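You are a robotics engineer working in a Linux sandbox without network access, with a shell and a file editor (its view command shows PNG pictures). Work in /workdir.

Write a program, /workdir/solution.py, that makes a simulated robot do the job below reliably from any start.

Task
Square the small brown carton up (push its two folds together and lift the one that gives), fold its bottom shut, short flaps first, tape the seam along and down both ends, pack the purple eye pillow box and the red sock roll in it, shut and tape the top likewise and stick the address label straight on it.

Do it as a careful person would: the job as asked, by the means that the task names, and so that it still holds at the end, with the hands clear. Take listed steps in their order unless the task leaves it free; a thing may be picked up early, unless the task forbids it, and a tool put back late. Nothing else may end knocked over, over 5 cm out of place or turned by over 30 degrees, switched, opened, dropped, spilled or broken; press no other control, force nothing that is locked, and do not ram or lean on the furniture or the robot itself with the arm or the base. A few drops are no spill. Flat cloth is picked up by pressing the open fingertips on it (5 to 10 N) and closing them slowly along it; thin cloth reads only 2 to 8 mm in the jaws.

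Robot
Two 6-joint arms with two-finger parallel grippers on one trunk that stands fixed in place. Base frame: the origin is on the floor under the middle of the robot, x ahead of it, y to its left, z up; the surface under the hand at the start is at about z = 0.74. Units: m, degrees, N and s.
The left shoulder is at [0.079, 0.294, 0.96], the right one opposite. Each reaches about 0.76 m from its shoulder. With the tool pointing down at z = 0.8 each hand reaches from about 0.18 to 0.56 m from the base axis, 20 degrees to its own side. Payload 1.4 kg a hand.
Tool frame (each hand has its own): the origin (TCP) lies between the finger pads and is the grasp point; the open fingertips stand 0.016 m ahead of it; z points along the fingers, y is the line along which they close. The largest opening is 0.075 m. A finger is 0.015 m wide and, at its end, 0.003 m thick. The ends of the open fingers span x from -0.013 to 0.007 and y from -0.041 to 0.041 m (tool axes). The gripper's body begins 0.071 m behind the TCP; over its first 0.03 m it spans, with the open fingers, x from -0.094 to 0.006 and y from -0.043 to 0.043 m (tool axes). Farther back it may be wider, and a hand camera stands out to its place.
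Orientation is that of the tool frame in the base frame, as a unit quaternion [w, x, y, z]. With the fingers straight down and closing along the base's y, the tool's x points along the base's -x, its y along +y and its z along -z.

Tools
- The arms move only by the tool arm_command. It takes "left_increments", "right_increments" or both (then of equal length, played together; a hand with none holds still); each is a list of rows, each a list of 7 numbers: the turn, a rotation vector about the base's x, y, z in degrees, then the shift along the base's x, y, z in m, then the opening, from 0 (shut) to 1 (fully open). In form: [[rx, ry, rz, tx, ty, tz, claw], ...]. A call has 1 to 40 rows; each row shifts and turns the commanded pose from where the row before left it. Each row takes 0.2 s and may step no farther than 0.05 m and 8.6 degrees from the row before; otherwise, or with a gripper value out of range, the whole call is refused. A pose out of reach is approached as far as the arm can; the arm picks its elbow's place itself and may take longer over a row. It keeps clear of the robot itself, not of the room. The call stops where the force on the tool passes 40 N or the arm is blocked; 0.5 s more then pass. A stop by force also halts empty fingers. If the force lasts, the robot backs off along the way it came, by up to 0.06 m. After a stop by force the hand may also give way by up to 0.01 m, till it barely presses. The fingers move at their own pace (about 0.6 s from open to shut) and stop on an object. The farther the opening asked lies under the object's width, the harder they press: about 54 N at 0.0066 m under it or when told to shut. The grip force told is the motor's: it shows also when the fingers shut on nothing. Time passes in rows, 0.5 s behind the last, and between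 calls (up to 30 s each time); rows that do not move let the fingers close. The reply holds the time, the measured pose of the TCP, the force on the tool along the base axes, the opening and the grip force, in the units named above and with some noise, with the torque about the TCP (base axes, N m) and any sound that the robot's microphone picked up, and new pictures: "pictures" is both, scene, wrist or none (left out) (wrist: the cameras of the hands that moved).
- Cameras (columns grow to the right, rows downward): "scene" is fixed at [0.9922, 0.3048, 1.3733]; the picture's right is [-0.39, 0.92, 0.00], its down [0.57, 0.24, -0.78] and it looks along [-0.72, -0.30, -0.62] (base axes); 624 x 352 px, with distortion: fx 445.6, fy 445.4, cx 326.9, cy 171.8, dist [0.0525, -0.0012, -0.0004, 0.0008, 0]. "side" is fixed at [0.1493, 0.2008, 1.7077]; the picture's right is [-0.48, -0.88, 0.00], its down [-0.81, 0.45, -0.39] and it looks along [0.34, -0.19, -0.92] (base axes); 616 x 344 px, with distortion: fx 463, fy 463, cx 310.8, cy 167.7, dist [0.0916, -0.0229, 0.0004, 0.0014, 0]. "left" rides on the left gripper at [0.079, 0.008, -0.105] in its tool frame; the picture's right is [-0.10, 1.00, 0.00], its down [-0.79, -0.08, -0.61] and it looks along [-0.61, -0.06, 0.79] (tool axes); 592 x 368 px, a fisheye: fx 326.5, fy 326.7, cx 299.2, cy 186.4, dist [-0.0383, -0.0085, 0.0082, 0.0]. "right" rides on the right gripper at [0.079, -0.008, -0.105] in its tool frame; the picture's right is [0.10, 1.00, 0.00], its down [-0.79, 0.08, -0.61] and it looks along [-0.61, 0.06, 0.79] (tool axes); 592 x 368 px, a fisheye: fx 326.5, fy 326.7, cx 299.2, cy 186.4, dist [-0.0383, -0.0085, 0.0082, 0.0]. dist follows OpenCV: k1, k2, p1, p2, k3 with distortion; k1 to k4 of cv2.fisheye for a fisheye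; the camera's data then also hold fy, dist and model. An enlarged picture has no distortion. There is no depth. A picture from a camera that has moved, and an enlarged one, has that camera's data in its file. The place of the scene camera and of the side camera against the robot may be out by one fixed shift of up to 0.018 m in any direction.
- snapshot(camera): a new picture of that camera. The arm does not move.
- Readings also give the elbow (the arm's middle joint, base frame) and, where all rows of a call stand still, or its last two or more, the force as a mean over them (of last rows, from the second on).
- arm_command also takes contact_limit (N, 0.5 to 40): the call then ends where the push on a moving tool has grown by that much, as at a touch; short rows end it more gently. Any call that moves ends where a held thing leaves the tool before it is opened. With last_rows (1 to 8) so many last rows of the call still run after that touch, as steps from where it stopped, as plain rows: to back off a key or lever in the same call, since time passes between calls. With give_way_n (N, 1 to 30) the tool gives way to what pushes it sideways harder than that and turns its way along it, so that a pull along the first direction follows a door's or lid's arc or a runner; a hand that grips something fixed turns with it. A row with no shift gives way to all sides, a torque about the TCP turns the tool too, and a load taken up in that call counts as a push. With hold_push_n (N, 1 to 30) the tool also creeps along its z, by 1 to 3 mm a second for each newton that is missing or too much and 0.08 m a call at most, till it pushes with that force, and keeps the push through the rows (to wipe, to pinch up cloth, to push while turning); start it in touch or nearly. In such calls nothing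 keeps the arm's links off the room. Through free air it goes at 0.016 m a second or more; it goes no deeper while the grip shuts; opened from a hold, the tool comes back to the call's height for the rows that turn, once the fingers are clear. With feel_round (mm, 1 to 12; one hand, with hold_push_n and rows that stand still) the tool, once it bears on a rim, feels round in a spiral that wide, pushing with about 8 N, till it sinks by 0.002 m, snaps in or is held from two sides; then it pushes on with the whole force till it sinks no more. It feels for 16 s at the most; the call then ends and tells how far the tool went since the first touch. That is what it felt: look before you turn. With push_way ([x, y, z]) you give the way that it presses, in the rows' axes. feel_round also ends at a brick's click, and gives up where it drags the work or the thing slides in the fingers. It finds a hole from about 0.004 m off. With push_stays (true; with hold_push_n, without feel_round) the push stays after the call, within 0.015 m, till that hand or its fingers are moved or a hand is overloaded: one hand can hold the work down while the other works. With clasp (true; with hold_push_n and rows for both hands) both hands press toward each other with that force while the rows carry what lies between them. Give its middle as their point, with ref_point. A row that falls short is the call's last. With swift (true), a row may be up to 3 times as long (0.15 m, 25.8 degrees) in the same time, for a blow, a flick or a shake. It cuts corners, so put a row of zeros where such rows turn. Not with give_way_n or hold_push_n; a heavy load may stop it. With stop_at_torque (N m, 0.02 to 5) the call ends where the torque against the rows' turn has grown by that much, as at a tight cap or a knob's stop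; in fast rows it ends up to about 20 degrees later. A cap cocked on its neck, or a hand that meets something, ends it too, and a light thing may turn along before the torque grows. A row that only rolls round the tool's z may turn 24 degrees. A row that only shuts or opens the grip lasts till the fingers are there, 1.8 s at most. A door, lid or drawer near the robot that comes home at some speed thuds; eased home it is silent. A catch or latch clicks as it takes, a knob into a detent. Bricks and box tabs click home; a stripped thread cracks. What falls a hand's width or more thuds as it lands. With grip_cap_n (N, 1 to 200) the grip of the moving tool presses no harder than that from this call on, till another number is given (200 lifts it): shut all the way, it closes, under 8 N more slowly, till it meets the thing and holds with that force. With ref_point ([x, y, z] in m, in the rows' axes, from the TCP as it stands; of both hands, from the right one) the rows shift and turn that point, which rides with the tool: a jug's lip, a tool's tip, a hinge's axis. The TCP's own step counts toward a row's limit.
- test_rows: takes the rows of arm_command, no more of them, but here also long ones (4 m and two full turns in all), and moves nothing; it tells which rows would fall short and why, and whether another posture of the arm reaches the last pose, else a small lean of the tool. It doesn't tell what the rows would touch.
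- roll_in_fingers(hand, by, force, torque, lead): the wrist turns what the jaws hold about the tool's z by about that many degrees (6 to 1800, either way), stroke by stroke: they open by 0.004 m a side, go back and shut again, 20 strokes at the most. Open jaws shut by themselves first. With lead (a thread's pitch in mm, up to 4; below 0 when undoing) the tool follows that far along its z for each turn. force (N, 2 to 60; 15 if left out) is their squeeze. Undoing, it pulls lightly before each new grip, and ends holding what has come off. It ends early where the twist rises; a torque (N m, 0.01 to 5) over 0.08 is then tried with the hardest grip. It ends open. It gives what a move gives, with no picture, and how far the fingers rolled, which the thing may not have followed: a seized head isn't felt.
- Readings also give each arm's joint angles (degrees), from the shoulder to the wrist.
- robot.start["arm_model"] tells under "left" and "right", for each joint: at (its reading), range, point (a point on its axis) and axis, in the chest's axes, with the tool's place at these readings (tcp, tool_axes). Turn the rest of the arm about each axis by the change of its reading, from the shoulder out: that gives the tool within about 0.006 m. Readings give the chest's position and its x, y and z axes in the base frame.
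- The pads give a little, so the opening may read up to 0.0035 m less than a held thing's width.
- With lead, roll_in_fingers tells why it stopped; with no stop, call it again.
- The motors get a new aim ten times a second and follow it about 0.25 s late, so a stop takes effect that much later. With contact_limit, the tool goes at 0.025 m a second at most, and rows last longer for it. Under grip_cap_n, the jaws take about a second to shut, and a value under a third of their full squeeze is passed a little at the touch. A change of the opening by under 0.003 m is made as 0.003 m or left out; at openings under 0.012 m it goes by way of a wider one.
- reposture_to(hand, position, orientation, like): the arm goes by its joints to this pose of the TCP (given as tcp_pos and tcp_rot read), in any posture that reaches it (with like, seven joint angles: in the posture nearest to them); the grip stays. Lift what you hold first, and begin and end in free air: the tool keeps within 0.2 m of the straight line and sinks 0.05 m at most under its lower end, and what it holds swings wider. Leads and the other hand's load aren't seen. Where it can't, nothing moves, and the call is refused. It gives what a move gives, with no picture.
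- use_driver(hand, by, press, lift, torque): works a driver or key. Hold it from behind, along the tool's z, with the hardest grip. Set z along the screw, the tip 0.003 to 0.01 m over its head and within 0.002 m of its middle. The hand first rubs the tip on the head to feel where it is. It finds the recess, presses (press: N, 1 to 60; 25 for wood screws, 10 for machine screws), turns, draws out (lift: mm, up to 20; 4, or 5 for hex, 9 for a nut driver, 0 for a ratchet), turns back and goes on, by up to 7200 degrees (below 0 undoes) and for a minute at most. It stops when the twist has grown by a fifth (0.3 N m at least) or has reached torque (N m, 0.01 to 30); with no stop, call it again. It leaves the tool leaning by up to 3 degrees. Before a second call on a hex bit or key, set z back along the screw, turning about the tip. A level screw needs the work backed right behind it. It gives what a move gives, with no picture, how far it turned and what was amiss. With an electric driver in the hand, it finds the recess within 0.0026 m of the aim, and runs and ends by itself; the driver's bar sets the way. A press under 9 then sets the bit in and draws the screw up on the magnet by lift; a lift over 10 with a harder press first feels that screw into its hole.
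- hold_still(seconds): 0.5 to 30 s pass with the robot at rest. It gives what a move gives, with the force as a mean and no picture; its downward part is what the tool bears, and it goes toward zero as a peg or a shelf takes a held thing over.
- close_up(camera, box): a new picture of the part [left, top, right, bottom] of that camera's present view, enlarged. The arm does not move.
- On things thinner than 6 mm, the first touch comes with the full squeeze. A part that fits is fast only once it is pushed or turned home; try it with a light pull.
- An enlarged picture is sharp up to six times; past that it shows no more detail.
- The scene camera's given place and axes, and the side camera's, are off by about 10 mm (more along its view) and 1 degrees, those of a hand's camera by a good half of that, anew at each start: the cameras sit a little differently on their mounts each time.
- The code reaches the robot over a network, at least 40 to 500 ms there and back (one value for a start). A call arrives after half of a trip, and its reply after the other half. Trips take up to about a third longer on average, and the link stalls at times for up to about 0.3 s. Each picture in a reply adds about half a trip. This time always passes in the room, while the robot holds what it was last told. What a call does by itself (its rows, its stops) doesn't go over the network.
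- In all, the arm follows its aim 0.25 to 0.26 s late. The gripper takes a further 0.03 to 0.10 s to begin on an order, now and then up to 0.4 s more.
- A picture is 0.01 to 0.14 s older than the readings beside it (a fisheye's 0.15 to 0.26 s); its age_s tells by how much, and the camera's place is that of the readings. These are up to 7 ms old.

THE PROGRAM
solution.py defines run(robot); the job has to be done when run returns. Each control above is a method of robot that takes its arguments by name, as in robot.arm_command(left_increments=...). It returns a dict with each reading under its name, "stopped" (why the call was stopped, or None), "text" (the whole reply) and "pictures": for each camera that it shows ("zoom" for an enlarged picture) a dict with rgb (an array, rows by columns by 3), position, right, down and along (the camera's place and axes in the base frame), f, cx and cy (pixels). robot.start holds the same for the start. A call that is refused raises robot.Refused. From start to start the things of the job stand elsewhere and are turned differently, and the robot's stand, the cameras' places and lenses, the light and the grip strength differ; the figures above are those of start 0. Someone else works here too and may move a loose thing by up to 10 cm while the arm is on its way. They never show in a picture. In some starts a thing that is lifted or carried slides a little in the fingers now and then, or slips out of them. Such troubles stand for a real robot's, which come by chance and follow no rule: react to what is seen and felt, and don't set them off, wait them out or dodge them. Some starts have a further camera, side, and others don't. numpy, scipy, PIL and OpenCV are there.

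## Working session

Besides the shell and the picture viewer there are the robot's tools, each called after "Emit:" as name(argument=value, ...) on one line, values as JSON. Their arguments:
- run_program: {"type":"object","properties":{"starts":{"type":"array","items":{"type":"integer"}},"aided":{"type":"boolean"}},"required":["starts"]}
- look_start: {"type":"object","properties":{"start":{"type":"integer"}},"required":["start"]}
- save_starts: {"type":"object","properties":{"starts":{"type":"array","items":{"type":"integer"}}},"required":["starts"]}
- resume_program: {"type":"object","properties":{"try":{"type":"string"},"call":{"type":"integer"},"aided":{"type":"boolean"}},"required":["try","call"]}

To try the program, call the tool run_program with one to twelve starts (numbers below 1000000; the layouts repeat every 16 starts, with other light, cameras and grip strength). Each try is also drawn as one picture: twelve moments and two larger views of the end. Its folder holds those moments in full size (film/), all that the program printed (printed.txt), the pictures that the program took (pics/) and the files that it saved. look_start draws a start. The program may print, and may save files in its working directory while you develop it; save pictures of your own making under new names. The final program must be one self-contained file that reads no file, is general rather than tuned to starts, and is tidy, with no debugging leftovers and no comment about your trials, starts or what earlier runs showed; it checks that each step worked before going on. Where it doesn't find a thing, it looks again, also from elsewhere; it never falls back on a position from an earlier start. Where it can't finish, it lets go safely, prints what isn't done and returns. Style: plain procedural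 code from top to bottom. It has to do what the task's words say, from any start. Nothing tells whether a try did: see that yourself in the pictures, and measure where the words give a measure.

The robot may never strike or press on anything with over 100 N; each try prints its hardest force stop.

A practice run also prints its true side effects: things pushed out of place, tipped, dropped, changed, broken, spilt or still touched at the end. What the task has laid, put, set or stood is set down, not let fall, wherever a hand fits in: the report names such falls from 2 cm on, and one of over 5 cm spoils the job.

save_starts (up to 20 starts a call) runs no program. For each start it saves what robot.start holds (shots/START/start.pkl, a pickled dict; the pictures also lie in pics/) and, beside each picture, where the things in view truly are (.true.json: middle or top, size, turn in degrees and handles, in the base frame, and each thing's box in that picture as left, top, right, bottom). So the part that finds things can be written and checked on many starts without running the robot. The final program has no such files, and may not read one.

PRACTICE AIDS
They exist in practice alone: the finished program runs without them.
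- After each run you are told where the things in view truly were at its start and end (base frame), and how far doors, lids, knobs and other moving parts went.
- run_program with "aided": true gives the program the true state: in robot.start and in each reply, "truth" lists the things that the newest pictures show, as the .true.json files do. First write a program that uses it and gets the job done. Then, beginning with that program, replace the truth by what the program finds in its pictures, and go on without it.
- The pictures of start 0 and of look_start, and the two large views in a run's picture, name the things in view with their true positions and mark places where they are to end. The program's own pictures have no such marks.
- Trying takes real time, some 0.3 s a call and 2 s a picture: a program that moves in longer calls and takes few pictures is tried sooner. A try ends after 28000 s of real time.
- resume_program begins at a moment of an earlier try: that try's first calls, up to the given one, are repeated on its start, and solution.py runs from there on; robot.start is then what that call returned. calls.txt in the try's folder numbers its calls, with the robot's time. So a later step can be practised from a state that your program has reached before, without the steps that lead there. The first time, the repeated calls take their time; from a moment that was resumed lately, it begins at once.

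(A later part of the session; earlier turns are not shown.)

```bash
cd /workdir; cat dev/f_carton.py dev/g_flaps.py
```

```text
# ---------------------------------------------------------------- handling the carton

def note_carton(T=None, skew=None, flaps=None):
    carton = S.setdefault("carton", {})
    carton.update({k: v for k, v in dict(T=T, skew=skew, flaps=flaps).items() if v is not None})
    S["things"]["carton"] = carton_slabs(carton["T"], carton["skew"], carton["flaps"])


def tip(hand):
    return apply(tool(hand), TIP)


def wall_way(T, hand, lean):
    """For a hand at its side of the lying carton: its poses with the fingertip on a circle round the lower fold there."""
    s, across, ahead = SIGN[hand], T[:3, 0], T[:3, 2]
    hinge = apply(T, (s * LENGTH / 2, 0, -0.005)) * (1, 1, 0) + (TABLE + 0.002) * EZ
    points = [(0, 0.166, 0.01), (45, 0.138), (90, 0.138), (135, 0.138)] if lean == 1 else [(0, 0.012, 0.01)]
    ways = []
    for forward in (0, 0.15, 0.3, 0.45, 0.6, 0.8):
        def way(angle, radius, rise=0.0, R=aim(-s * across * lean - EZ + ahead * forward, -ahead)):
            return at_tip(R, hinge + radius * (s * across * math.cos(math.radians(angle)) + EZ * math.sin(math.radians(angle))) + rise * EZ)
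        ways.append((min(0.7, ease(hand, [way(*p) for p in points], ("carton", "table", "arm", "box", "sock", "gun"))) - forward / 10, way))
    return max(ways, key=lambda w: w[0])


def bend_walls(most):
    """Pushes the carton's two outer folds together and lifts the one that gives, till the short walls lean over by most.

    One hand stands on the table behind the lower fold; the other has the upper fold between its fingertips.
    """
    T, skew = S["carton"]["T"], S["carton"]["skew"]
    hand, angle = ("right", skew) if skew < 90 else ("left", 180 - skew)
    stop, inward, flat = OTHER[hand], -SIGN[hand] * T[:3, 0], skew < 10
    way = wall_way(T, hand, 1)[1]
    aims = {stop: wall_way(T, stop, 0.7)[1](0, 0.011, 0.01), hand: way(0, 0.164, 0.012) if flat else backed(way(angle, 0.151), 0.022)}
    travel(stop, shifted(aims[stop], 0.08 * EZ + 0.015 * inward), 0.0)
    travel(hand, shifted(aims[hand], 0.05 * EZ - 0.015 * inward), 0.09 if flat else 0.25)
    move(aims)
    settle(aims)
    push(stop, -5 * EZ)
    push(hand, -2 * EZ * flat)
    move({stop: shifted(aims[stop], -0.013 * EZ), hand: shifted(aims[hand], -0.013 * EZ) if flat else way(angle, 0.146)}, step=0.005)
    aims = {h: shifted(A, (tool(h) - A)[2, 3] * EZ) for h, A in aims.items()}

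    def squeeze(force, target, step):
        push(stop, -5 * EZ - force * inward)
        push(hand, force * inward)
        move({stop: aims[stop], hand: target}, step=step, wait=1)

    if flat:
        for far, rise, force in ((0, 0.001, 0), (0.025, 0.001, 0), (0.028, 0.002, 5), (0.03, 0.02, 9), (0.035, 0.045, 12), (0.045, 0.06, 14)):
            squeeze(force, shifted(aims[hand], far * inward + rise * EZ), 0.005)
    else:
        squeeze(3, shifted(way(angle, 0.146), 0.012 * inward), 0.005)
    T = shifted(T, inward * ((tip(stop) - T[:3, 3]) @ inward - LENGTH / 2 - 0.003))
    way = wall_way(T, hand, 1)[1]
    for a in np.linspace(45 if flat else angle + 8, 98, 5):
        squeeze(np.interp(a, (30, 60, 100), (12, 6, 2)), way(a, 0.138), 0.008)
    push(stop)
    push(hand, -2.5 * EZ * (not flat))
    move({stop: [shifted(aims[stop], out * inward + up * EZ) for out, up in ((0.01, 0.04), (0.09, 0.17))], hand: S["goal"][hand]})
    move({hand: [way(a, 0.138) for a in np.linspace(98, most, round((most - 98) / 6) + 2)]}, step=0.01, wait=36)
    folds(most)  # dev
    rest = most - S["spring"]
    move({hand: [way(a, 0.14) for a in np.linspace(most, rest, 8)]}, step=0.012)
    push(hand)
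    move({hand: [way(rest - a, 0.152, 0.008) for a in (4, 14, 24)]}, step=0.012)
    move({hand: shifted(S["goal"][hand], 0.03 * EZ - 0.04 * inward)})
    note_carton(T, 70 if flat else 90)


def square_up():
    """Opens the flat carton, and bends its walls on, or back, till they rest square."""
    most, S["spring"] = 104, 42
    for k in range(7):
        onward = S["carton"]["skew"] < 90
        bend_walls(most)
        see_carton(loose=True)
        skew = S["carton"]["skew"]
        if skew > 10:
            S["spring"] = most - (skew if onward else 180 - skew)
            most = float(np.clip(90 + S["spring"], 100, 138))
        if abs(skew - 90) < 3 + k / 2:
            return
    raise Trouble("the carton does not stay square")


def flap_grip(k, side, slant, roll):
    """The tool's pose, in the carton's frame, with the open flap k between the jaws."""
    z = turn(EY, slant) @ -EZ
    return carton_slabs(np.eye(4), 90, np.zeros(8))[4 + k][0] @ pose(aim(z, roll * np.cross(EY, z)), (side, 0, 0.008))


def heading(R):
    """How far the carton's length is turned from across the robot."""
    return math.degrees(math.atan2(-R[0, 0] * np.sign(R[1, 0]), abs(R[1, 0])))


def carton_corners(T):
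    return np.vstack([box_corners(slab) for slab in carton_slabs(T, 90, S["carton"]["flaps"])])


def tilted(T, degrees):
    """The resting carton tipped over its far edge, or, below 0, over its near one."""
    ahead = turn(EZ, heading(T)) @ EX
    edge = T[:3, 3] * (1, 1, 0) + TABLE * EZ + ahead * np.sign(degrees) * ((carton_corners(T) - T[:3, 3]) @ ahead * np.sign(degrees)).max()
    return pose(np.eye(3), edge) @ pose(turn(np.cross(EZ, ahead), degrees), (0, 0, 0)) @ pose(np.eye(3), -edge) @ T


def through_air(A, B, rise=0.035):
    """The carton's poses from A to B, lifted clear of the table in between."""
    n = max(2, math.ceil(gap(A, B)[1] / 15))
    way = []
    for t in np.linspace(0, 1, n + 1):
        level = between(turn_about(A, -heading(A)), turn_about(B, -heading(B)), t)
        T = turn_about(level, heading(A) + t * (heading(B) - heading(A)))
        way.append(shifted(resting(T[:3, :3], *T[:2, 3]), rise * EZ))
    return [A] + way + [B]


def turn_about(T, yaw):
    return pose(turn(EZ, yaw) @ T[:3, :3], T[:3, 3])


def plan_stand_up(ends):
    """The hand and its poses that best stand the lying carton up by its upper flap, at one of the ends."""
    A, things, claws = S["carton"]["T"], dict(S["things"]), dict(S["claw"])
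    k = 4 * int(A[0, 2] < 0) + 2 * int(A[2, 1] > 0)
    S["things"]["carton"] = [slab for n, slab in enumerate(things["carton"]) if n != 4 + k]
    S["claw"].update(left=1.0, right=1.0)
    square = turn(EY, 90) @ turn_about(A, -heading(A))[:3, :3].round()
    best = (-1, None, None, None, None, None)
    for pitch in (18, 26, 34):
        arc = [tilted(A, a) for a in np.linspace(0.01, pitch, 4)]
        ways = []
        for (yaw, x, y), worth in ends:
            B = resting(turn(EZ, yaw) @ square, x, y)
            way = through_air(arc[-1], B)
            if min(carton_room(T) for T in arc[2:] + way + [B]) > 0.01:
                ways.append((way, B, worth))
        for hand, slant, roll, side in itertools.product(SIGN, range(-60, 61, 15), (1, -1), (-0.035, 0, 0.035)):
            K = flap_grip(k, side, slant, roll)
            held, rim = arc[-1] @ K, apply(K, (0, 0, -0.03 / math.cos(math.radians(slant))))
            up = held[:3, 1] * np.sign(held[2, 1])
            hook = [shifted(held, apply(T, rim) - apply(arc[-1], rim) + up * rise) for T, rise in zip(arc, (0.015, 0.03, 0.03, 0.03))]
            hook = [backed(hook[0], 0.075)] + hook
            start = ease(hand, hook[:2], ("arm",)) - pitch / 300
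            for way, B, worth in ways:
                if start + worth > best[0] and joints(hand, B @ K)[1] > 6:
                    poses = [T @ K for T in way]
                    rating = min(start, ease(hand, hook[2:] + poses + [backed(B @ K, 0.06)], ("carton", "arm"))) + worth
                    best = max(best, (rating, hand, hook, poses, B, (slant, roll, side, pitch)), key=lambda b: b[0])
    S["things"], S["claw"] = things, claws
    return best


def stand_up(x, y, yaw, loose):
    """Stands the lying carton up by its upper flap, with that end on top, at about this place."""
    for _ in range(3):
        A = S["carton"]["T"]
        rating, hand, hook, poses, B, how = plan_stand_up([((yaw, x, y), 0), ((yaw + 2, x, y + 0.025), -0.15)])
        print("stand up", round(rating, 2), hand, how, B is not None and B[:3, 3])  # dev
        if rating < -0.3:
            raise Trouble("no hand can stand the carton up")
        travel(OTHER[hand], rest_pose(OTHER[hand]))
        travel(hand, hook[0], 1.0, exact=True)
        move({hand: hook[1]}, step=0.01)
        move({hand: hook[2:]}, step=0.01)
        move({hand: poses[0]}, {hand: 0.0}, step=0.01, wait=2)
        move({hand: poses[1:]}, step=0.012, wait=1)
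        move({}, {hand: 0.6}, wait=2)
        move({hand: backed(poses[-1], 0.07)})
        note_carton(B)
        if see_carton(B, A, shifted(turn_about(A, heading(B) - heading(A)), (B - A)[:3, 3] * (1, 1, 0)), loose=loose) == 0:
            return
    raise Trouble("the carton does not stand up")


def carton_room(T):
    """How far the carton, at this pose, keeps from the other things."""
    points = np.vstack([box_corners(slab) for slab in carton_slabs(T, 90, S["carton"]["flaps"])])
    return room(np.c_[points, np.zeros(len(points))], [s for name, thing in S["things"].items() if name != "carton" for s in thing])


def resting(R, x, y):
    """The carton's pose on the table at x, y, turned so."""
    corners = np.vstack([box_corners(slab) for slab in carton_slabs(pose(R, (0, 0, 0)), 90, S["carton"]["flaps"])])
    return pose(R, (x, y, TABLE - corners[:, 2].min()))


def middle():
    return np.mean([slab[0][:3, 3] for slab in S["things"]["carton"][:4]], 0)


def on_table(x, y, yaw):
    return pose(turn(EZ, yaw), (x, y, TABLE))


def footing():
    """The level frame under the middle of the carton, with y along its length."""
    return on_table(*middle()[:2], heading(S["carton"]["T"]))


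def places_to(B):
    A = footing()
    return [between(A, B, t) for t in np.linspace(0, 1, math.ceil(max(gap(A, B)[0] / 0.025, gap(A, B)[1] / 8, 1)) + 1)]


def slide(x, y, yaw):
    """Slides the carton to this place: if it is flat with the fingertips on it, else with a light clasp on its short walls."""
    flat, places = S["carton"]["skew"] < 25, places_to(on_table(x, y, yaw))
    claws, ways = dict(S["claw"]), {}
    S["claw"].update(left=0.0, right=0.0)
    for hand, s in SIGN.items():
        options = []
        for lean, forward, roll in itertools.product((0, 0.2) if flat else (0.45, 0.7, 1.0), (0, 0.3, 0.6), range(-60, 61, 20)):
            z = vec(forward, -s * lean, -1)
            if flat:
                K = at_tip(turn(z, roll) @ aim(z, -EX), (0, s * 0.11, 0.011), vec(0, 0, 0.016))
            else:
                K = at_tip(turn(z, roll) @ aim(z, -s * EY), (0, s * (LENGTH / 2 + BOARD), middle()[2] - TABLE + HEIGHT / 2 - 0.03), vec(0.005, 0, 0.015))
            clear = shifted(K, 0.018 * (EZ if flat else s * EY))
            way = [places[0] @ clear] + [T @ K for T in places] + [places[-1] @ clear]
            options.append((min(ease(hand, way[::2] + way[-1:], ("carton", "table", "arm")), 0.7) + lean / 10 - forward / 10 - abs(roll) / 200, way))
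        rating, ways[hand] = max(options, key=lambda o: o[0])
        print("  slide", hand, round(rating, 2))  # dev
        if rating < -0.3:
            raise Trouble("the hands cannot slide the carton")
    S["claw"] = claws
    for hand, way in ways.items():
        travel(hand, shifted(way[0], 0.04 * EZ), 0.0)
    move({hand: way[0] for hand, way in ways.items()})
    settle({hand: way[0] for hand, way in ways.items()})
    move({hand: way[1] for hand, way in ways.items()}, step=0.008)
    for k, T in enumerate(places + places[-1:]):
        for hand, s in SIGN.items():
            push(hand, -4.5 * (EZ if flat else s * T[:3, 1]))
        mend(SIGN, 0.7 * (k > 0))
        move({hand: way[min(k, len(places) - 1) + 1] for hand, way in ways.items()}, step=0.01)
    for hand in SIGN:
        push(hand)
    move({hand: way[-2:] for hand, way in ways.items()}, step=0.008)
    move({hand: shifted(way[-1], 0.04 * EZ) for hand, way in ways.items()})
    note_carton(places[-1] @ inv(places[0]) @ S["carton"]["T"])


def bring(x, y, yaw, near=0.012, straight=2.5):
    """Slides the carton till it is seen at this place."""
    for _ in range(3):
        far, turned = gap(footing(), on_table(x, y, yaw))
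        if far < near and turned < straight:
            return
        before = S["carton"]["T"]
        slide(x, y, yaw)
        see_carton(S["carton"]["T"], before, loose=S["carton"]["skew"] > 25 and 0 < S["carton"]["flaps"][0] < 89)


def plan_roll(A, back):
    """The carton's poses as it rolls over its far edge and slides back, and both hands' poses on its short walls."""
    ahead, across = turn(EZ, heading(A)) @ EX, turn(EZ, heading(A)) @ EY
    tilts = np.linspace(0.01, 90, 10)
    way = [shifted(tilted(A, a), -ahead * back * np.interp(a, (0, 40, 70, 90), (0, 0.65, 0.65, 1))) for a in tilts]
    worst, plan = min(carton_room(T) for T in way[3:]) / 0.02, {}
    for hand, s in SIGN.items():
        spot = apply(inv(A), A[:3, 3] + s * across * (LENGTH / 2 + BOARD) - 0.05 * ahead + (HEIGHT / 2 - 0.025) * EZ)
        options = []
        for lean, dip, roll in itertools.product((8, 12, 16, 20, 24), (0, 20, 40, 60), range(-120, 1, 20)):
            side = turn(across, dip) @ ahead
            z = side * math.sin(math.radians(lean)) - s * across * math.cos(math.radians(lean))
            poses = [at_tip(turn(s * -z, a - 45 + roll) @ aim(z, -side), apply(T, spot), vec(0, 0, 0.016)) for a, T in zip(tilts, way)]
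            clear = [shifted(T, 0.025 * s * across) for T in (poses[0], poses[-1])]
            rating = ease(hand, [clear[0], *poses[::3], clear[1]], ("carton", "arm"))
            options.append((min(rating, 0.3 + rating / 10) - lean / 60 + 0.3 - abs(roll) / 1500, [clear[0], *poses, clear[1]]))
        rating, plan[hand] = max(options, key=lambda o: o[0])
        worst = min(worst, rating)
    return worst, way, plan


def roll_over():
    """Clasps the standing carton by its short walls and lays it down away from the robot."""
    S["claw"].update(left=0.0, right=0.0)
    rating, way, plan = max((plan_roll(S["carton"]["T"], back) for back in (0.16, 0.14, 0.18)), key=lambda p: p[0])
    print("roll", round(rating, 2), way[-1][:3, 3])  # dev
    if rating < -0.3:
        raise Trouble("the hands cannot roll the carton over")
    across = turn(EZ, heading(way[0])) @ EY
    for hand, poses in plan.items():
        travel(hand, poses[0], 0.0)
    settle({hand: poses[0] for hand, poses in plan.items()})
    move({hand: poses[1] for hand, poses in plan.items()}, step=0.006)
    for hand, s in SIGN.items():
        push(hand, -6 * s * across)
    move({hand: poses[1] for hand, poses in plan.items()}, wait=2)
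    for k in range(2, len(way) + 1):
        move({hand: shifted(poses[k], 0.005 * EZ * (k < len(way))) for hand, poses in plan.items()}, step=0.012)
    for hand in SIGN:
        push(hand)
    move({hand: poses[-2:] for hand, poses in plan.items()}, step=0.008)
    note_carton(way[-1])
    if see_carton(way[-1], way[0]):
        raise Trouble("the carton has not rolled over")


def turn_over():
    """Turns the carton from standing on its open flaps to standing on its taped bottom."""
    if S["carton"]["T"][2, 2] < -0.5:
        bring(*S["places"]["rolling"], near=0.02, straight=5)
        roll_over()
    if S["carton"]["T"][2, 2] < 0.5:
        stand_up(*S["places"]["packing"], loose=False)


# ---------------------------------------------------------------- folding flaps

def upper_end():
    return int(S["carton"]["T"][2, 2] > 0)


def crease(k):
    """The frame of an upper flap's crease: x along it, y into the carton, z up."""
    F = carton_slabs(S["carton"]["T"], S["carton"]["skew"], np.zeros(8))[4 + k][0]
    inward = F[:3, 1] * np.sign((S["carton"]["T"][:3, 3] - F[:3, 3]) @ F[:3, 1])
    return pose(np.column_stack([np.cross(inward, F[:3, 2]), inward, F[:3, 2]]), apply(F, (0, 0, -FLAP / 2)))


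def on_flap(angle, out, along, over):
    """A point over a flap's outer face, in its crease's frame."""
    return turn(EX, -angle) @ vec(along, -BOARD / 2 - over, out)


def flap_pair(short):
    """The upper short or long flaps, by the hand that each is nearer to."""
    pair = sorted((4 * upper_end() + int(short) + n for n in (0, 2)), key=lambda k: crease(k)[1, 3])
    return dict(right=pair[0], left=pair[1])


def scene_with(ks, angle):
    flaps = np.array(S["carton"]["flaps"], float)
    flaps[list(ks)] = angle
    return carton_slabs(S["carton"]["T"], S["carton"]["skew"], flaps)


def shell_room(T, claw, slabs):
    """How far the hand, but for its fingers' ends, keeps from the slabs."""
    shell = hand_balls(0.075 * claw)
    shell = shell[shell[:, 2] < -0.015]
    return room(np.c_[apply(T, shell[:, :3]), shell[:, 3]], slabs)


def apart(a, b):
    return (np.linalg.norm(a[:, None, :3] - b[None, :, :3], axis=2) - a[:, None, 3] - b[None, :, 3]).min()


def best_pair(options, stages):
    """Of each hand's (rating, way), the two ways that are best together and keep the arms apart at these stages."""
    found = {hand: sorted(o, key=lambda f: -f[0])[:40] for hand, o in options.items()}
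    balls = {hand: [[arm_balls(hand, joints(hand, way(s)[0])[0]) for s in stages] for _, way in found[hand]] for hand in SIGN}
    best = (-0.3, None)
    for (i, (a, left)), (j, (b, right)) in itertools.product(enumerate(found["left"]), enumerate(found["right"])):
        if min(a, b) + 0.1 * (a + b) > best[0]:
            between_arms = min(apart(p, q) for p, q in zip(balls["left"][i], balls["right"][j]))
            best = max(best, (min(a, b, between_arms / 0.025) + 0.1 * (a + b), dict(left=left, right=right)), key=lambda o: o[0])
    print("  rated", round(best[0], 2))  # dev
    if best[1] is None:
        raise Trouble("the hands cannot reach the flaps")
    return best[1]


def short_ways(hand, k, last):
    """Ways for the open hand to fold a short flap with one finger and then squeeze it towards its wall."""
    C, ways, angles = crease(k), [], (0, 45, 90, max(last, 120))
    others = [slab for n, slab in enumerate(S["things"]["carton"]) if n in (0, 2) or n >= 4 and n % 2 == 0]
    for roll, along, lean, first, final in itertools.product((1, -1), np.arange(-0.045, 0.046, 0.015), range(-30, 31, 10), (-15, 0, 20, 40), (0, 12)):
        def way(angle, over=0.0, how=(roll, along, lean, first, final)):
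            roll, along, lean, first, final = how
            p = on_flap(angle, 0.05, along, over + 0.002)
            R = turn(EX, np.interp(angle, (0, 110), (first, final))) @ turn(EY, lean) @ aim(-EZ, roll * EX)
            width = min(0.075, p[1] + 0.003 + over + max(0, 130 - angle) * 0.0008)
            return C @ at_tip(R, p, (0, -roll * (width / 2 + 0.0015), 0.014)), width / 0.075
        if min(joints(hand, way(a)[0])[1] for a in angles[::3]) > 5:
            free = min(shell_room(*way(a), others) for a in angles[2:])
            if free > -0.004:
                rating = min(ease(hand, [way(a)[0] for a in angles], ("carton", "arm")), (free + 0.005) / 0.01)
                ways.append((rating - abs(first) / 300 - abs(lean) / 300 - final / 60, way))
    return ways


def long_ways(hand, k, pair, along):
    """Ways for the shut fingers to fold a long flap, touching it at this place along the seam."""
    C, ways, angles = crease(k), [], (0, 30, 60, 90)
    along *= C[:3, 0] @ seam()[:3, 0]
    scenes = [scene_with(pair.values(), a) for a in angles]
    for roll, lean, first in itertools.product(range(0, 360, 30), range(-45, 46, 15), (10, 25, 40, 55)):
        def way(angle, over=0.0, how=(roll, lean, first)):
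            roll, lean, first = how
            R = turn(EX, first - angle / 90 * np.clip(first - 20, 0, 20)) @ turn(EY, lean) @ turn(EZ, roll) @ aim(-EZ, EX)
            return C @ at_tip(R, on_flap(angle, np.interp(angle, (0, 50, 90), (0.052, 0.048, 0.04)), along, over + 0.004)), 0.0
        if min(joints(hand, way(a)[0])[1] for a in angles[::3]) > 8:
            free = min(shell_room(*way(a), scene) for a, scene in zip(angles, scenes))
            if free > 0.001:
                ways.append((min(ease(hand, [way(a)[0] for a in angles], ("carton", "arm")), free / 0.012) - abs(lean) / 200, way))
    return ways


def hold_way(folding):
    """A way for the right hand to come down astride its long flap, one finger on the short flap and one behind the wall."""
    F, best = seam(), (-0.3, None)
    left = np.vstack([arm_balls("left", joints("left", folding(a)[0])[0]) for a in (0, 45, 90)])
    for roll, lean in itertools.product((1, -1), (2, 6, 10, 14)):
        def way(rise, slack=0.0, how=(roll, lean)):
            R = turn(EX, -how[1]) @ aim(-EZ, how[0] * EX) @ turn(EY, -5)
            inner = vec(-0.055, WIDTH / 2 + BOARD - 0.044 - slack, rise - 0.005)
            return F @ at_tip(R, inner, vec(0, how[0] * (0.0225 + slack), 0.016)), (0.045 + 2 * slack) / 0.075
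        rating = min(ease("right", [way(rise)[0] for rise in (0, 0.095)], ("carton", "arm")),
                     apart(left, arm_balls("right", joints("right", way(0)[0])[0])) / 0.025)
        best = max(best, (rating - lean / 100, way), key=lambda b: b[0])
    print("  rated hold", round(best[0], 2))  # dev
    if best[1] is None:
        raise Trouble("the right hand cannot hold its short flap down")
    return best[1]


def follow(ways, stages, gain=0.9, **options):
    """Leads the hands through stages of their ways, with the aims running ahead by what the soft joints trail."""
    for stage in stages:
        aims = {h: way(*np.atleast_1d(stage)) for h, way in ways.items()}
        mend(ways, gain)
        move({h: a[0] for h, a in aims.items()}, {h: a[1] for h, a in aims.items()}, step=0.008, **options)


def come_to(ways, *stage):
    for hand, way in ways.items():
        travel(hand, *way(*stage))
    settle({hand: way(*stage)[0] for hand, way in ways.items()})


def fold_short(last):
    """Folds the short flaps, each as far as last tells for its hand."""
    pair = flap_pair(True)
    S["claw"].update(left=1.0, right=1.0)
    ways = best_pair({h: short_ways(h, k, last[h]) for h, k in pair.items()}, (45, 90, 120))
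    ways = {h: lambda angle, over=0.0, way=way, h=h: way(min(angle, last[h]), over) for h, way in ways.items()}
    come_to(ways, 0, 0.022)
    most = max(last.values())
    follow(ways, np.linspace(0, most, round(most / 9)))
    follow(ways, [most], wait=15)
    relax(ways)
    for angle in (130, 105, 80):
        move({h: way(angle, 0.004)[0] for h, way in ways.items()}, {h: way(angle, 0.004)[1] for h, way in ways.items()})
    move({h: way(60, 0.02)[0] for h, way in ways.items()})
    S["carton"]["flaps"][list(pair.values())] = 90
    note_carton()
    see_carton(loose=not upper_end(), free=list(pair.values()))


def fold_long():
    """Folds the long flaps together; in turn where one is ahead already, or where a short flap must be held down first."""
    pair, stages, flaps = flap_pair(False), list(range(0, 91, 9)) + [90], S["carton"]["flaps"]
    short, angles = flap_pair(True)["right"], flaps[list(pair.values())]
    hold = bool(flaps[short] < 85 and max(angles) < 20)
    first = "left" if hold else max(SIGN, key=lambda h: flaps[pair[h]])
    S["claw"].update(left=0.0, right=0.0)
    ways = best_pair({h: long_ways(h, k, pair, -0.045 * hold) for h, k in pair.items()}, (45, 90))
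    if hold:
        holding = {"right": hold_way(ways["left"])}
        come_to(holding, 0.098, 0.008)
        follow(holding, [(rise, 0.008) for rise in (0.07, 0.045, 0.025, 0.012, 0.005)] + [(0, 0.004), (0, 0)])
    if hold or np.ptp(angles) > 20:
        second = {OTHER[first]: ways[OTHER[first]]}
        if not hold:
            travel(OTHER[first], rest_pose(OTHER[first]))
        come_to({first: ways[first]}, 0, 0.02)
        follow({first: ways[first]}, stages)
        flaps[[short, pair[first]]] = 90
        note_carton()
        if hold:
            relax(holding)
            follow(holding, [(0.005, 0.008), (0.05, 0.008), (0.098, 0.008)], 0)
        come_to(second, 0, 0.02)
        relax([first])
        for force in (8, 16, 16):
            push(first, -force * EZ)
            move({first: ways[first](90)[0]})
            mend([first], 0.5)
        follow(second, stages)
        push(first)
        move({first: ways[first](90)[0]})
    else:
        come_to(ways, 0, 0.02)
        follow(ways, stages)
    relax(ways)
    move({h: way(70, 0.005)[0] for h, way in ways.items()})
    move({h: way(40, 0.02)[0] for h, way in ways.items()})
    flaps[4 * upper_end():][:4] = 90 - S["spring"], 90, 90 - S["spring"], 90
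    note_carton()
    see_carton(loose=not upper_end(), free=list(pair.values()))


def shut_end():
    """Folds the upper short flaps far enough for them to rest level, then the long ones over them."""
    short, long = list(flap_pair(True).values()), list(flap_pair(False).values())
    see_carton(loose=not upper_end(), free=long + short)
    if upper_end():
        bring(*S["places"]["packing"], near=0.03, straight=6)
    last = float(np.clip(92 + 1.32 * S["spring"], 105, 154))
    if max(S["carton"]["flaps"][long]) < 20:
        fold_short(dict(left=last, right=min(last, 128) if upper_end() else last))
        if min(S["carton"]["flaps"][short]) < 65:
            raise Trouble("the short flaps do not stay down")
    fold_long()
    if min(S["carton"]["flaps"][long]) < 28:
        raise Trouble("the long flaps do not stay over the short ones")
```

```bash
cd /workdir; cat dev/h_label.py dev/h_pack.py dev/h_tape.py
```

```text
# ---------------------------------------------------------------- the label
# The label's frame has x from its free end to its far end and z up.

def label_grip(L, pitch, roll, along, up):
    return L @ at_tip(aim(turn(EY, pitch) @ EX, roll * EY), (along, 0, up), vec(0, 0, 0.016))


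def take_label():
    """Pinches the label's free end and peels it off the feeder; returns to which side the hand's camera is."""
    L = locate("label")
    S["claw"]["left"] = 0.5
    grips = [(roll, pitch, label_grip(L, pitch, roll, -0.043, 0)) for roll in (-1, 1) for pitch in (35, 45)]
    rating, roll, T = max(((min(ease("left", [T, backed(T, 0.04)], ("label", "arm")), 0.6) - pitch / 200 - roll / 10, roll, T)
                           for roll, pitch, T in grips), key=lambda o: o[0])
    print("take label", round(rating, 2), roll)  # dev
    if rating < -0.4:
        raise Trouble("the left hand cannot reach the label")
    travel("left", backed(T, 0.04), 0.5, exact=True)
    move({"left": T}, step=0.008)
    settle({"left": T})
    move({}, {"left": 0.2}, wait=1, grip_cap_n=200)
    move({"left": shifted(T, 0.012 * EZ)}, {"left": 0.0}, step=0.005, wait=4)
    move({"left": [shifted(T, up * EZ - back * L[:3, 0]) for back, up in ((0.01, 0.016), (0.02, 0.026), (0.03, 0.05), (0.04, 0.1))]}, step=0.005)
    S["load"]["left"] = np.array([(x, 0.01 * roll * k, z, 0.025) for k, z in enumerate((0.03, 0.065, 0.1)) for x in (-0.02, 0.02)])
    return roll


def lay_label(roll):
    """Lays the held label on a long flap, far end first, and presses it on with the other hand; returns its place."""
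    F, best = seam(), (-0.5, None, None, None)
    S["claw"].update(left=0.0, right=0.0)
    load, S["load"]["left"] = S["load"]["left"], None
    for side, pitch in itertools.product((1, -1), (24, 30, 36)):
        D = F @ pose(turn(EZ, 180), (0, side * 0.036, 0))
        way = [label_grip(D, pitch, roll, 0.057 - 0.098 * math.cos(a), 0.098 * math.sin(a)) for a in np.radians((pitch + 14, 28, 20, 13, 7))]
        way = [shifted(way[0], 0.03 * EZ)] + way
        left = arm_balls("left", joints("left", way[-1])[0])
        for lean, toward, spin in itertools.product((15, 30), range(-150, 1, 30), range(0, 360, 45)):
            R = D[:3, :3] @ turn(EZ, toward) @ turn(EY, lean) @ turn(EZ, spin) @ aim(-EZ, EX)
            poses = [at_tip(R, apply(D, (x, 0, 0))) for x in (0.045, 0)]
            rating = min(ease("left", way[::5], ("carton", "arm")), ease("right", poses, ("carton", "arm")))
            if rating > best[0]:
                rating = min(rating, apart(left, arm_balls("right", joints("right", poses[1])[0])) / 0.02, 0.8) - pitch / 200 - lean / 300
                best = max(best, (rating, D, way, R), key=lambda b: b[0])
    rating, D, way, R = best
    print("label", round(rating, 2), D is not None and D[:3, 3])  # dev
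    if D is None:
        raise Trouble("the hands cannot lay the label on")

    def press(x, force, rise=0.0):
        push("right", -force * EZ)
        move({"right": at_tip(R, apply(D, (x, 0, rise)), vec(0, 0, 0.016))}, step=0.012)

    def dab(x):
        for force, rise in ((0, 0.008), (0, 0), (7, 0)):
            press(x, force, rise)

    S["load"]["left"] = load
    travel("left", way[0], exact=True)
    S["load"]["left"] = None
    for T in way[1:]:
        mend(["left"], 0.8)
        move({"left": T}, step=0.008)
    travel("right", at_tip(R, apply(D, (0.04, 0, 0.03))), 0.0, exact=True)
    dab(0.04)
    press(0.04, 0, 0.008)
    dab(0.005)
    move({"left": shifted(way[-1], 0.004 * EZ)}, {"left": 0.15}, wait=2)
    move({"left": shifted(way[-1], 0.006 * EZ - 0.04 * D[:3, 0])}, step=0.005)
    travel("left", rest_pose("left"))
    press(0.005, 0, 0.008)
    for x in (-0.025, -0.047):
        dab(x)
        press(x, 0, 0.008)
    press(x, 0, 0.04)
    return D


def stick_label():
    """Sticks the label on beside the seam, and sees that it lies there, straight."""
    see_carton()
    travel("right", rest_pose("right"))
    D = lay_label(take_label())
    before = S["carton"]["T"]
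    see_carton()
    D = S["carton"]["T"] @ inv(before) @ D
    paper = [("paper", block((-0.057, 0.057), (-0.038, 0.038), (0,)))]
    _, x = climb(lambda x: likeness(S["views"], paper, D @ pose(turn(EZ, x[2]), (x[0], x[1], 0)))[0], np.zeros(3), (0.008, 0.008, 6), 4)
    print("label seen", (x * (1000, 1000, 1)).round(1), shows(S["views"], paper, D @ pose(turn(EZ, x[2]), (x[0], x[1], 0))), S["why"]); lab("label", inv(gauge()) @ D)  # dev
    if not shows(S["views"], paper, D @ pose(turn(EZ, x[2]), (x[0], x[1], 0)), 0.5):
        raise Trouble("the label is not on the carton")
    if abs(x[2]) > 8:
        print(f"Not done as asked: the label is on, but {abs(x[2]):.0f} degrees askew.")


# ---------------------------------------------------------------- packing

SIZES = dict(box=vec(0.125, 0.052, 0.036), sock=vec(0.116, 0.052, 0.04))


def seam():
    """The frame of the upper seam: x along it towards the robot's left, z up, origin in its middle."""
    T = S["carton"]["T"]
    along = unit(T[:3, 0] * (1, 1, 0)) * np.sign(T[1, 0])
    return pose(np.column_stack([along, np.cross(EZ, along), EZ]), middle() + EZ * (HEIGHT + BOARD) / 2)


def skin(parts):
    """Points on the edges of convex parts."""
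    t = np.linspace(0, 1, 6)[:, None, None]
    pairs = [np.array(list(itertools.combinations(p, 2))) for p in parts]
    return np.unique(np.vstack([(p[:, 0] * t + p[:, 1] * (1 - t)).reshape(-1, 3) for p in pairs]).round(3), axis=0)


def room_inside(points):
    """How far points, in the seam's frame, keep from the walls and the upright flaps."""
    inside = np.minimum(LENGTH / 2 - np.abs(points[:, 0]), WIDTH / 2 - np.abs(points[:, 1]))
    return np.maximum(inside, points[:, 2] - FLAP).min()


def way_out(name, K, B):
    """How easily a thing, held with grip K, comes up and out from B in the seam's frame; and the hand's poses on that way."""
    hand, F, size = HANDS[name], seam(), SIZES[name]
    points = np.vstack([apply(K, skin(gripper_parts(size[1] + 0.01))), skin([box_corners((np.eye(4), size / 2))])])
    rating, way = 1, [B]
    for _ in range(8):
        steps = []
        for d in itertools.product((0, -1, 1), repeat=4):
            T = pose(rot(np.radians((3 * d[0], 3 * d[1], 0))) @ way[-1][:3, :3], way[-1][:3, 3] + (0.007 * d[2], 0.005 * d[3], 0.024))
            fit = min(room_inside(apply(T, points)) / 0.012, (joints(hand, F @ T @ K)[1] - 4) / 10, 1.3)
            steps.append((fit - 0.02 * np.abs(d).sum(), T))
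        fit, T = max(steps, key=lambda s: s[0])
        rating, way = min(rating, fit), way + [T]
    return rating, [F @ T @ K for T in way]


def plan_pack(name, held=None):
    """The rating of the best grip for packing a thing, or of the one it is held with; that grip; and the way out."""
    hand, A, F, size = HANDS[name], S["items"][name], seam(), SIZES[name]
    shell, options = skin(gripper_parts(size[1] + 0.01)), []
    grips = [bar_grip(end, tilt, offset) for end in (1, -1) for tilt in range(-30, 31, 5) for offset in np.arange(-0.04, 0.041, 0.008)]
    for K in grips if held is None else [held]:
        taking = min(joints(hand, shifted(A @ K, z * EZ))[1] for z in (0, 0.05)) if held is None else 90
        for yaw, lean in itertools.product((0, 180), (10, 15)) if taking > 4 else ():
            rise = size[2] / 2 + size[1] / 2 * math.sin(math.radians(lean)) - HEIGHT + BOARD
            B = pose(turn(EX, SIGN[hand] * lean) @ turn(EZ, yaw), (-0.034, SIGN[hand] * 0.032, rise))
            rating = min(room_inside(apply(B @ K, shell)) / 0.012, (min(taking, joints(hand, F @ B @ K)[1]) - 4) / 10)
            options.append((rating - abs(apply(K, (0, 0, 0.016))[0]) * 4 - lean / 100, K, B))
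    best = (-1, None, None)
    for rating, K, B in sorted(options, key=lambda o: -o[0])[:6]:
        if held is not None or ease(hand, [A @ K, shifted(A @ K, 0.05 * EZ)], ("table", "arm", name)) > 0:
            fit, way = way_out(name, K, B)
            best = max(best, (min(rating, fit), K, way), key=lambda b: b[0])
    return best


def lies_inside(name):
    """Whether a look from above shows the thing's colour within the carton's rim."""
    travel("right", rest_pose("right"))
    view = watch("left", middle(), 0.33, 75)
    rim = hull_mask(view["pic"], view["C"], [apply(seam(), block((-0.1, 0.1), (-0.07, 0.07), (0,)))])
    count = np.count_nonzero(rim & (colours(view)[SHAPES[name][0][0]] > 0.5))
    print("  inside", name, count); dump_views("p" + name, [view]); S["views"] = [view]  # dev
    return count > 300


def pack(name):
    """Lays a thing lengthwise in the carton, to its hand's side and towards the far end."""
    hand = HANDS[name]
    if name in S["things"]:
        see_carton()
        bring(*S["places"]["packing"], near=0.03, straight=6)
        travel(OTHER[hand], rest_pose(OTHER[hand]))
        if plan_pack(name)[0] < 0.05:
            carry(name, free_spot(name, room_needed() + S["things"][name]))
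        _, K, way = take(name, lambda: plan_pack(name))
        travel(hand, way[-1], exact=True)
        now = check_grip(name, 0.03)
        if gap(K, now)[0] > 0.004:
            rating, _, way = plan_pack(name, now)
            if rating < -0.3:
                raise Trouble(f"the {name} has slid too far in the fingers")
            travel(hand, way[-1], exact=True)
        for T in way[-2::-1]:
            mend([hand], 0.7)
            move({hand: T}, step=0.01)
            trace_pack(hand, T)  # dev
        unload(hand)
        move({}, {hand: (S["reply"][hand + "_grip_width"] + 0.008) / 0.075}, wait=3, grip_cap_n=200)
        move({hand: way[1:]}, step=0.012)
    if not lies_inside(name):
        search([name])
        raise Trouble(f"the {name} is not in the carton")


# ---------------------------------------------------------------- taping

def gun_at(F, along, up, tilt, bank=0):
    """The gun's pose with its roller's middle at this place by the seam and its handle tilted forward."""
    R = turn(EY, tilt) @ turn(EX, bank) @ np.column_stack([-EZ, -EX, EY])
    return F @ at_tip(R, (along, 0, up), ROLLER)


def strokes(far, near):
    """The roller's places, the gun's tilts and the pushes (forward, down): to the first part of the top, and from there on."""
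    first = [(-0.145, -0.045, far, 0, 0), (-0.128, -0.045, far, 0, 0), (-0.128, -0.045, far, 4, 0)]
    first += [(-0.128, z, far, 7, 0) for z in (-0.045, -0.033, -0.021, -0.01)]
    first += [(-0.128, -0.003, far + 5, 2, 0), (-0.122, 0.014, far / 2 - 5, 0, 0), (-0.1, 0.016, -10, 0, 0)]
    first += [(-0.1, 0.011, -10, 0, down) for down in (0, 4, 8)] + [(s, 0.01, -10, 0, 8) for s in (-0.088, -0.076, -0.064, -0.052)]
    rest = [(s, 0.008, tilt, 0, 8) for s, tilt in zip(np.arange(-0.04, 0.105, 0.018), (-10, -10, -5, 0, 5, 10, 18, 26, 34))]
    rest += [(0.1, 0.008, 45, 0, 4), (0.104, 0.014, near - 12, 0, 0), (0.13, 0.012, near - 4, 0, 0), (0.132, -0.008, near, 0, 0),
             (0.13, -0.022, near, 0, 0), (0.125, -0.022, near, 0, 0)]
    rest += [(0.124, z, near, -4, 0) for z in np.linspace(-0.022, -0.046 if upper_end() else -0.056, 4)]
    return first, rest


def plan_tape(F, H):
    """How well the seam at F can be taped; the gun's tilts at both walls; the left hand's poses across the seam and beside it."""
    load, claws = S["load"]["right"], dict(S["claw"])
    S["load"]["right"], S["claw"]["right"] = balls_at("gun", inv(H)), 0.3

    def stroke(stages):
        poses = [gun_at(F, *stage[:3]) @ H for stage in stages]
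        return ease("right", poses, ("carton", "gun", "arm")), np.vstack([arm_balls("right", joints("right", T)[0]) for T in poses])

    def best_press(options, balls):
        rated = sorted(((ease("left", [T], ("carton", "arm")) - cost, T) for T, cost in options), key=lambda o: -o[0])
        best = (-2, None)
        for rating, T in rated:
            if rating > best[0]:
                best = max(best, (min(rating, apart(arm_balls("left", joints("left", T)[0]), balls) / 0.03), T), key=lambda b: b[0])
        return best

    first = {far: stroke(strokes(far, 0)[0][::4]) for far in (-50, -42, -34, -26)}
    far = max(first, key=lambda f: min(first[f][0], 0.6) - f / 200)
    S["claw"]["left"] = 0.6
    across = best_press([(F @ at_tip(turn(EY, lean) @ aim(-EZ, roll * EX), (along, 0, 0)), abs(along - 0.05) * 5 + abs(lean - 20) / 200)
                         for along in (0.05, 0.065) for lean in range(10, 51, 8) for roll in (1, -1)], first[far][1])
    S["claw"]["left"] = 0.0
    options = [(F @ at_tip(turn(EZ, way) @ turn(EX, lean) @ turn(EZ, roll) @ aim(-EZ, EX), (along, -0.058, 0.002)), lean / 200 + abs(along) * 2)
               for along in (-0.04, 0, 0.04) for way in (0, 25, 50) for lean in (35, 50) for roll in range(0, 360, 30)]
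    best = (-3, None, None)
    for near in (64, 58, 52):
        rest = strokes(0, near)[1]
        rating, balls = stroke(rest[::3] + [(*rest[-1][:2], tilt) for tilt in (near, 34)])
        beside = best_press(options, balls)
        best = max(best, (min(rating, beside[0]) + near / 200 - 0.32, near, beside[1]), key=lambda b: b[0])
    S["load"]["right"], S["claw"] = load, claws
    S["why"] = np.round([first[far][0], across[0], rating, beside[0]], 2)
    return min(first[far][0], across[0], best[0]), far, best[1], across[1], best[2]


def hold_flaps(T):
    """Catches both long flaps with the left hand's open fingers and presses them shut."""
    def way(rise, claw):
        return shifted(T, rise * EZ), claw
    travel("left", *way(0.075, 1.0), exact=True)
    follow({"left": way}, ((0.04, 1.0), (0.03, 0.9), (0.02, 0.8), (0.01, 0.7), (0.005, 0.65), (0, 0.6), (-0.003, 0.6), (-0.003, 0.6)))
    S["carton"]["flaps"][4 * upper_end():][:4] = 90
    note_carton()


def tape_seam():
    """Holds the long flaps shut and runs the gun up one end wall, along the seam and down the other, where it cuts the tape."""
    H, F = gun_grip(1, 15), seam()
    rating, far, near, across, beside = plan_tape(F, H)
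    print("tape", round(rating, 2), far, near, S["why"])  # dev
    if rating < -0.2:
        raise Trouble("the hands cannot reach along the seam")
    first, rest = strokes(far, near)
    travel("right", rest_pose("right"))
    hold_flaps(across)
    take("gun", lambda: best_grip("gun", [S["items"]["gun"]], [gun_grip(1, 15)]))
    travel("right", gun_at(F, -0.16, -0.02, far) @ H, exact=True)
    H = check_grip("gun", 0.009)

    def roll(along, up, tilt, forward=0, down=0):
        mend(["right"], 0.8)
        push("right", F[:3, :3] @ (forward, 0, -down), apply(inv(H), ROLLER))
        move({"right": gun_at(F, along, up, tilt) @ H}, step=0.006)

    def lift_left():
        push("left")
        move({"left": S["goal"]["left"]})
        relax(["left"])
        move({"left": shifted(S["goal"]["left"], 0.04 * EZ - 0.02 * F[:3, 1])})

    roll(-0.16, -0.02, far)
    push("left", -8 * EZ)
    move({"left": S["goal"]["left"]})
    S["heard"] = []
    for stage in first:
        roll(*stage)
    lift_left()
    travel("left", shifted(beside, 0.025 * EZ), 0.0, exact=True)
    move({"left": beside}, step=0.008)
    for force in (6, 12):
        mend(["left"], 0.8)
        push("left", -force * EZ)
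        move({"left": beside})
    for stage in rest:
        if stage[2] == 45:
            push("left", -15 * EZ + 2 * F[:3, 0])
            move({"left": beside})
        roll(*stage)
    trace_gun(F, H, stage)  # dev
    for tilt in range(near - 6, 21, -6):
        if S["heard"][-1:] != ["snap"]:
            stage = (*stage[:2], tilt)
            roll(*stage, -4)
    print("heard", S["heard"], stage)  # dev
    roll(0.145, *stage[1:3])
    relax(["right"])
    lift_left()
    travel("left", rest_pose("left"))
    put("gun", S["items"]["gun"])


def leg_contrast(view, end):
    """How much the middle of an end wall, just under the rim, differs from the card on both sides of it."""
    strips = (apply(seam(), block((end * (LENGTH / 2 + BOARD),), w + vec(-0.005, 0, 0.005), (-0.012, -0.018, -0.024))) for w in (0, -0.04, 0.04))
    tape, *card = (np.median(sample(view["tone"], project(view["pic"], view["C"], points)), 0) for points in strips)
    return np.linalg.norm(tape - card, axis=1).min()


def tape_lies():
    """Whether the hands' cameras show tape all along the seam and down both end walls."""
    F = seam()
    far = watch("right", apply(F, (-LENGTH / 2, 0, -0.02)), 0.28, 40, 70)
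    patches = [[("orange", block((s - 0.03, s + 0.03), (-0.012, 0.012), (0,)))] for s in (-0.07, 0, 0.07)]
    print("  tape seen", [(shows([view], patch, F), S["why"])[1] for patch in patches for view in S["views"]], leg_contrast(far, -1), leg_contrast(S["views"][0], 1)); S["far"] = far["pic"]["rgb"]; dump_views("t%d" % upper_end(), S["views"] + [far])  # dev
    along = all(any(shows([view], patch, F, 0.1) for view in S["views"] + [far]) for patch in patches)
    return along and min(leg_contrast(far, -1), leg_contrast(S["views"][0], 1)) > 0.05


def tape_end():
    """Brings the carton to where the arms reach along its seam, tapes it, and sees that the tape holds."""
    long = list(flap_pair(False).values())
    see_carton(loose=not upper_end(), free=long)
    if min(S["carton"]["flaps"][long]) < 28:
        fold_long()
    if upper_end() or plan_tape(seam(), gun_grip(1, 15))[0] < 0.1:
        bring(*S["places"]["top" if upper_end() else "bottom"])
    tape_seam()
    note_carton(skew=90)
    see_carton()
    if not tape_lies():
        raise Trouble("the tape does not lie along the seam and down both ends")
```

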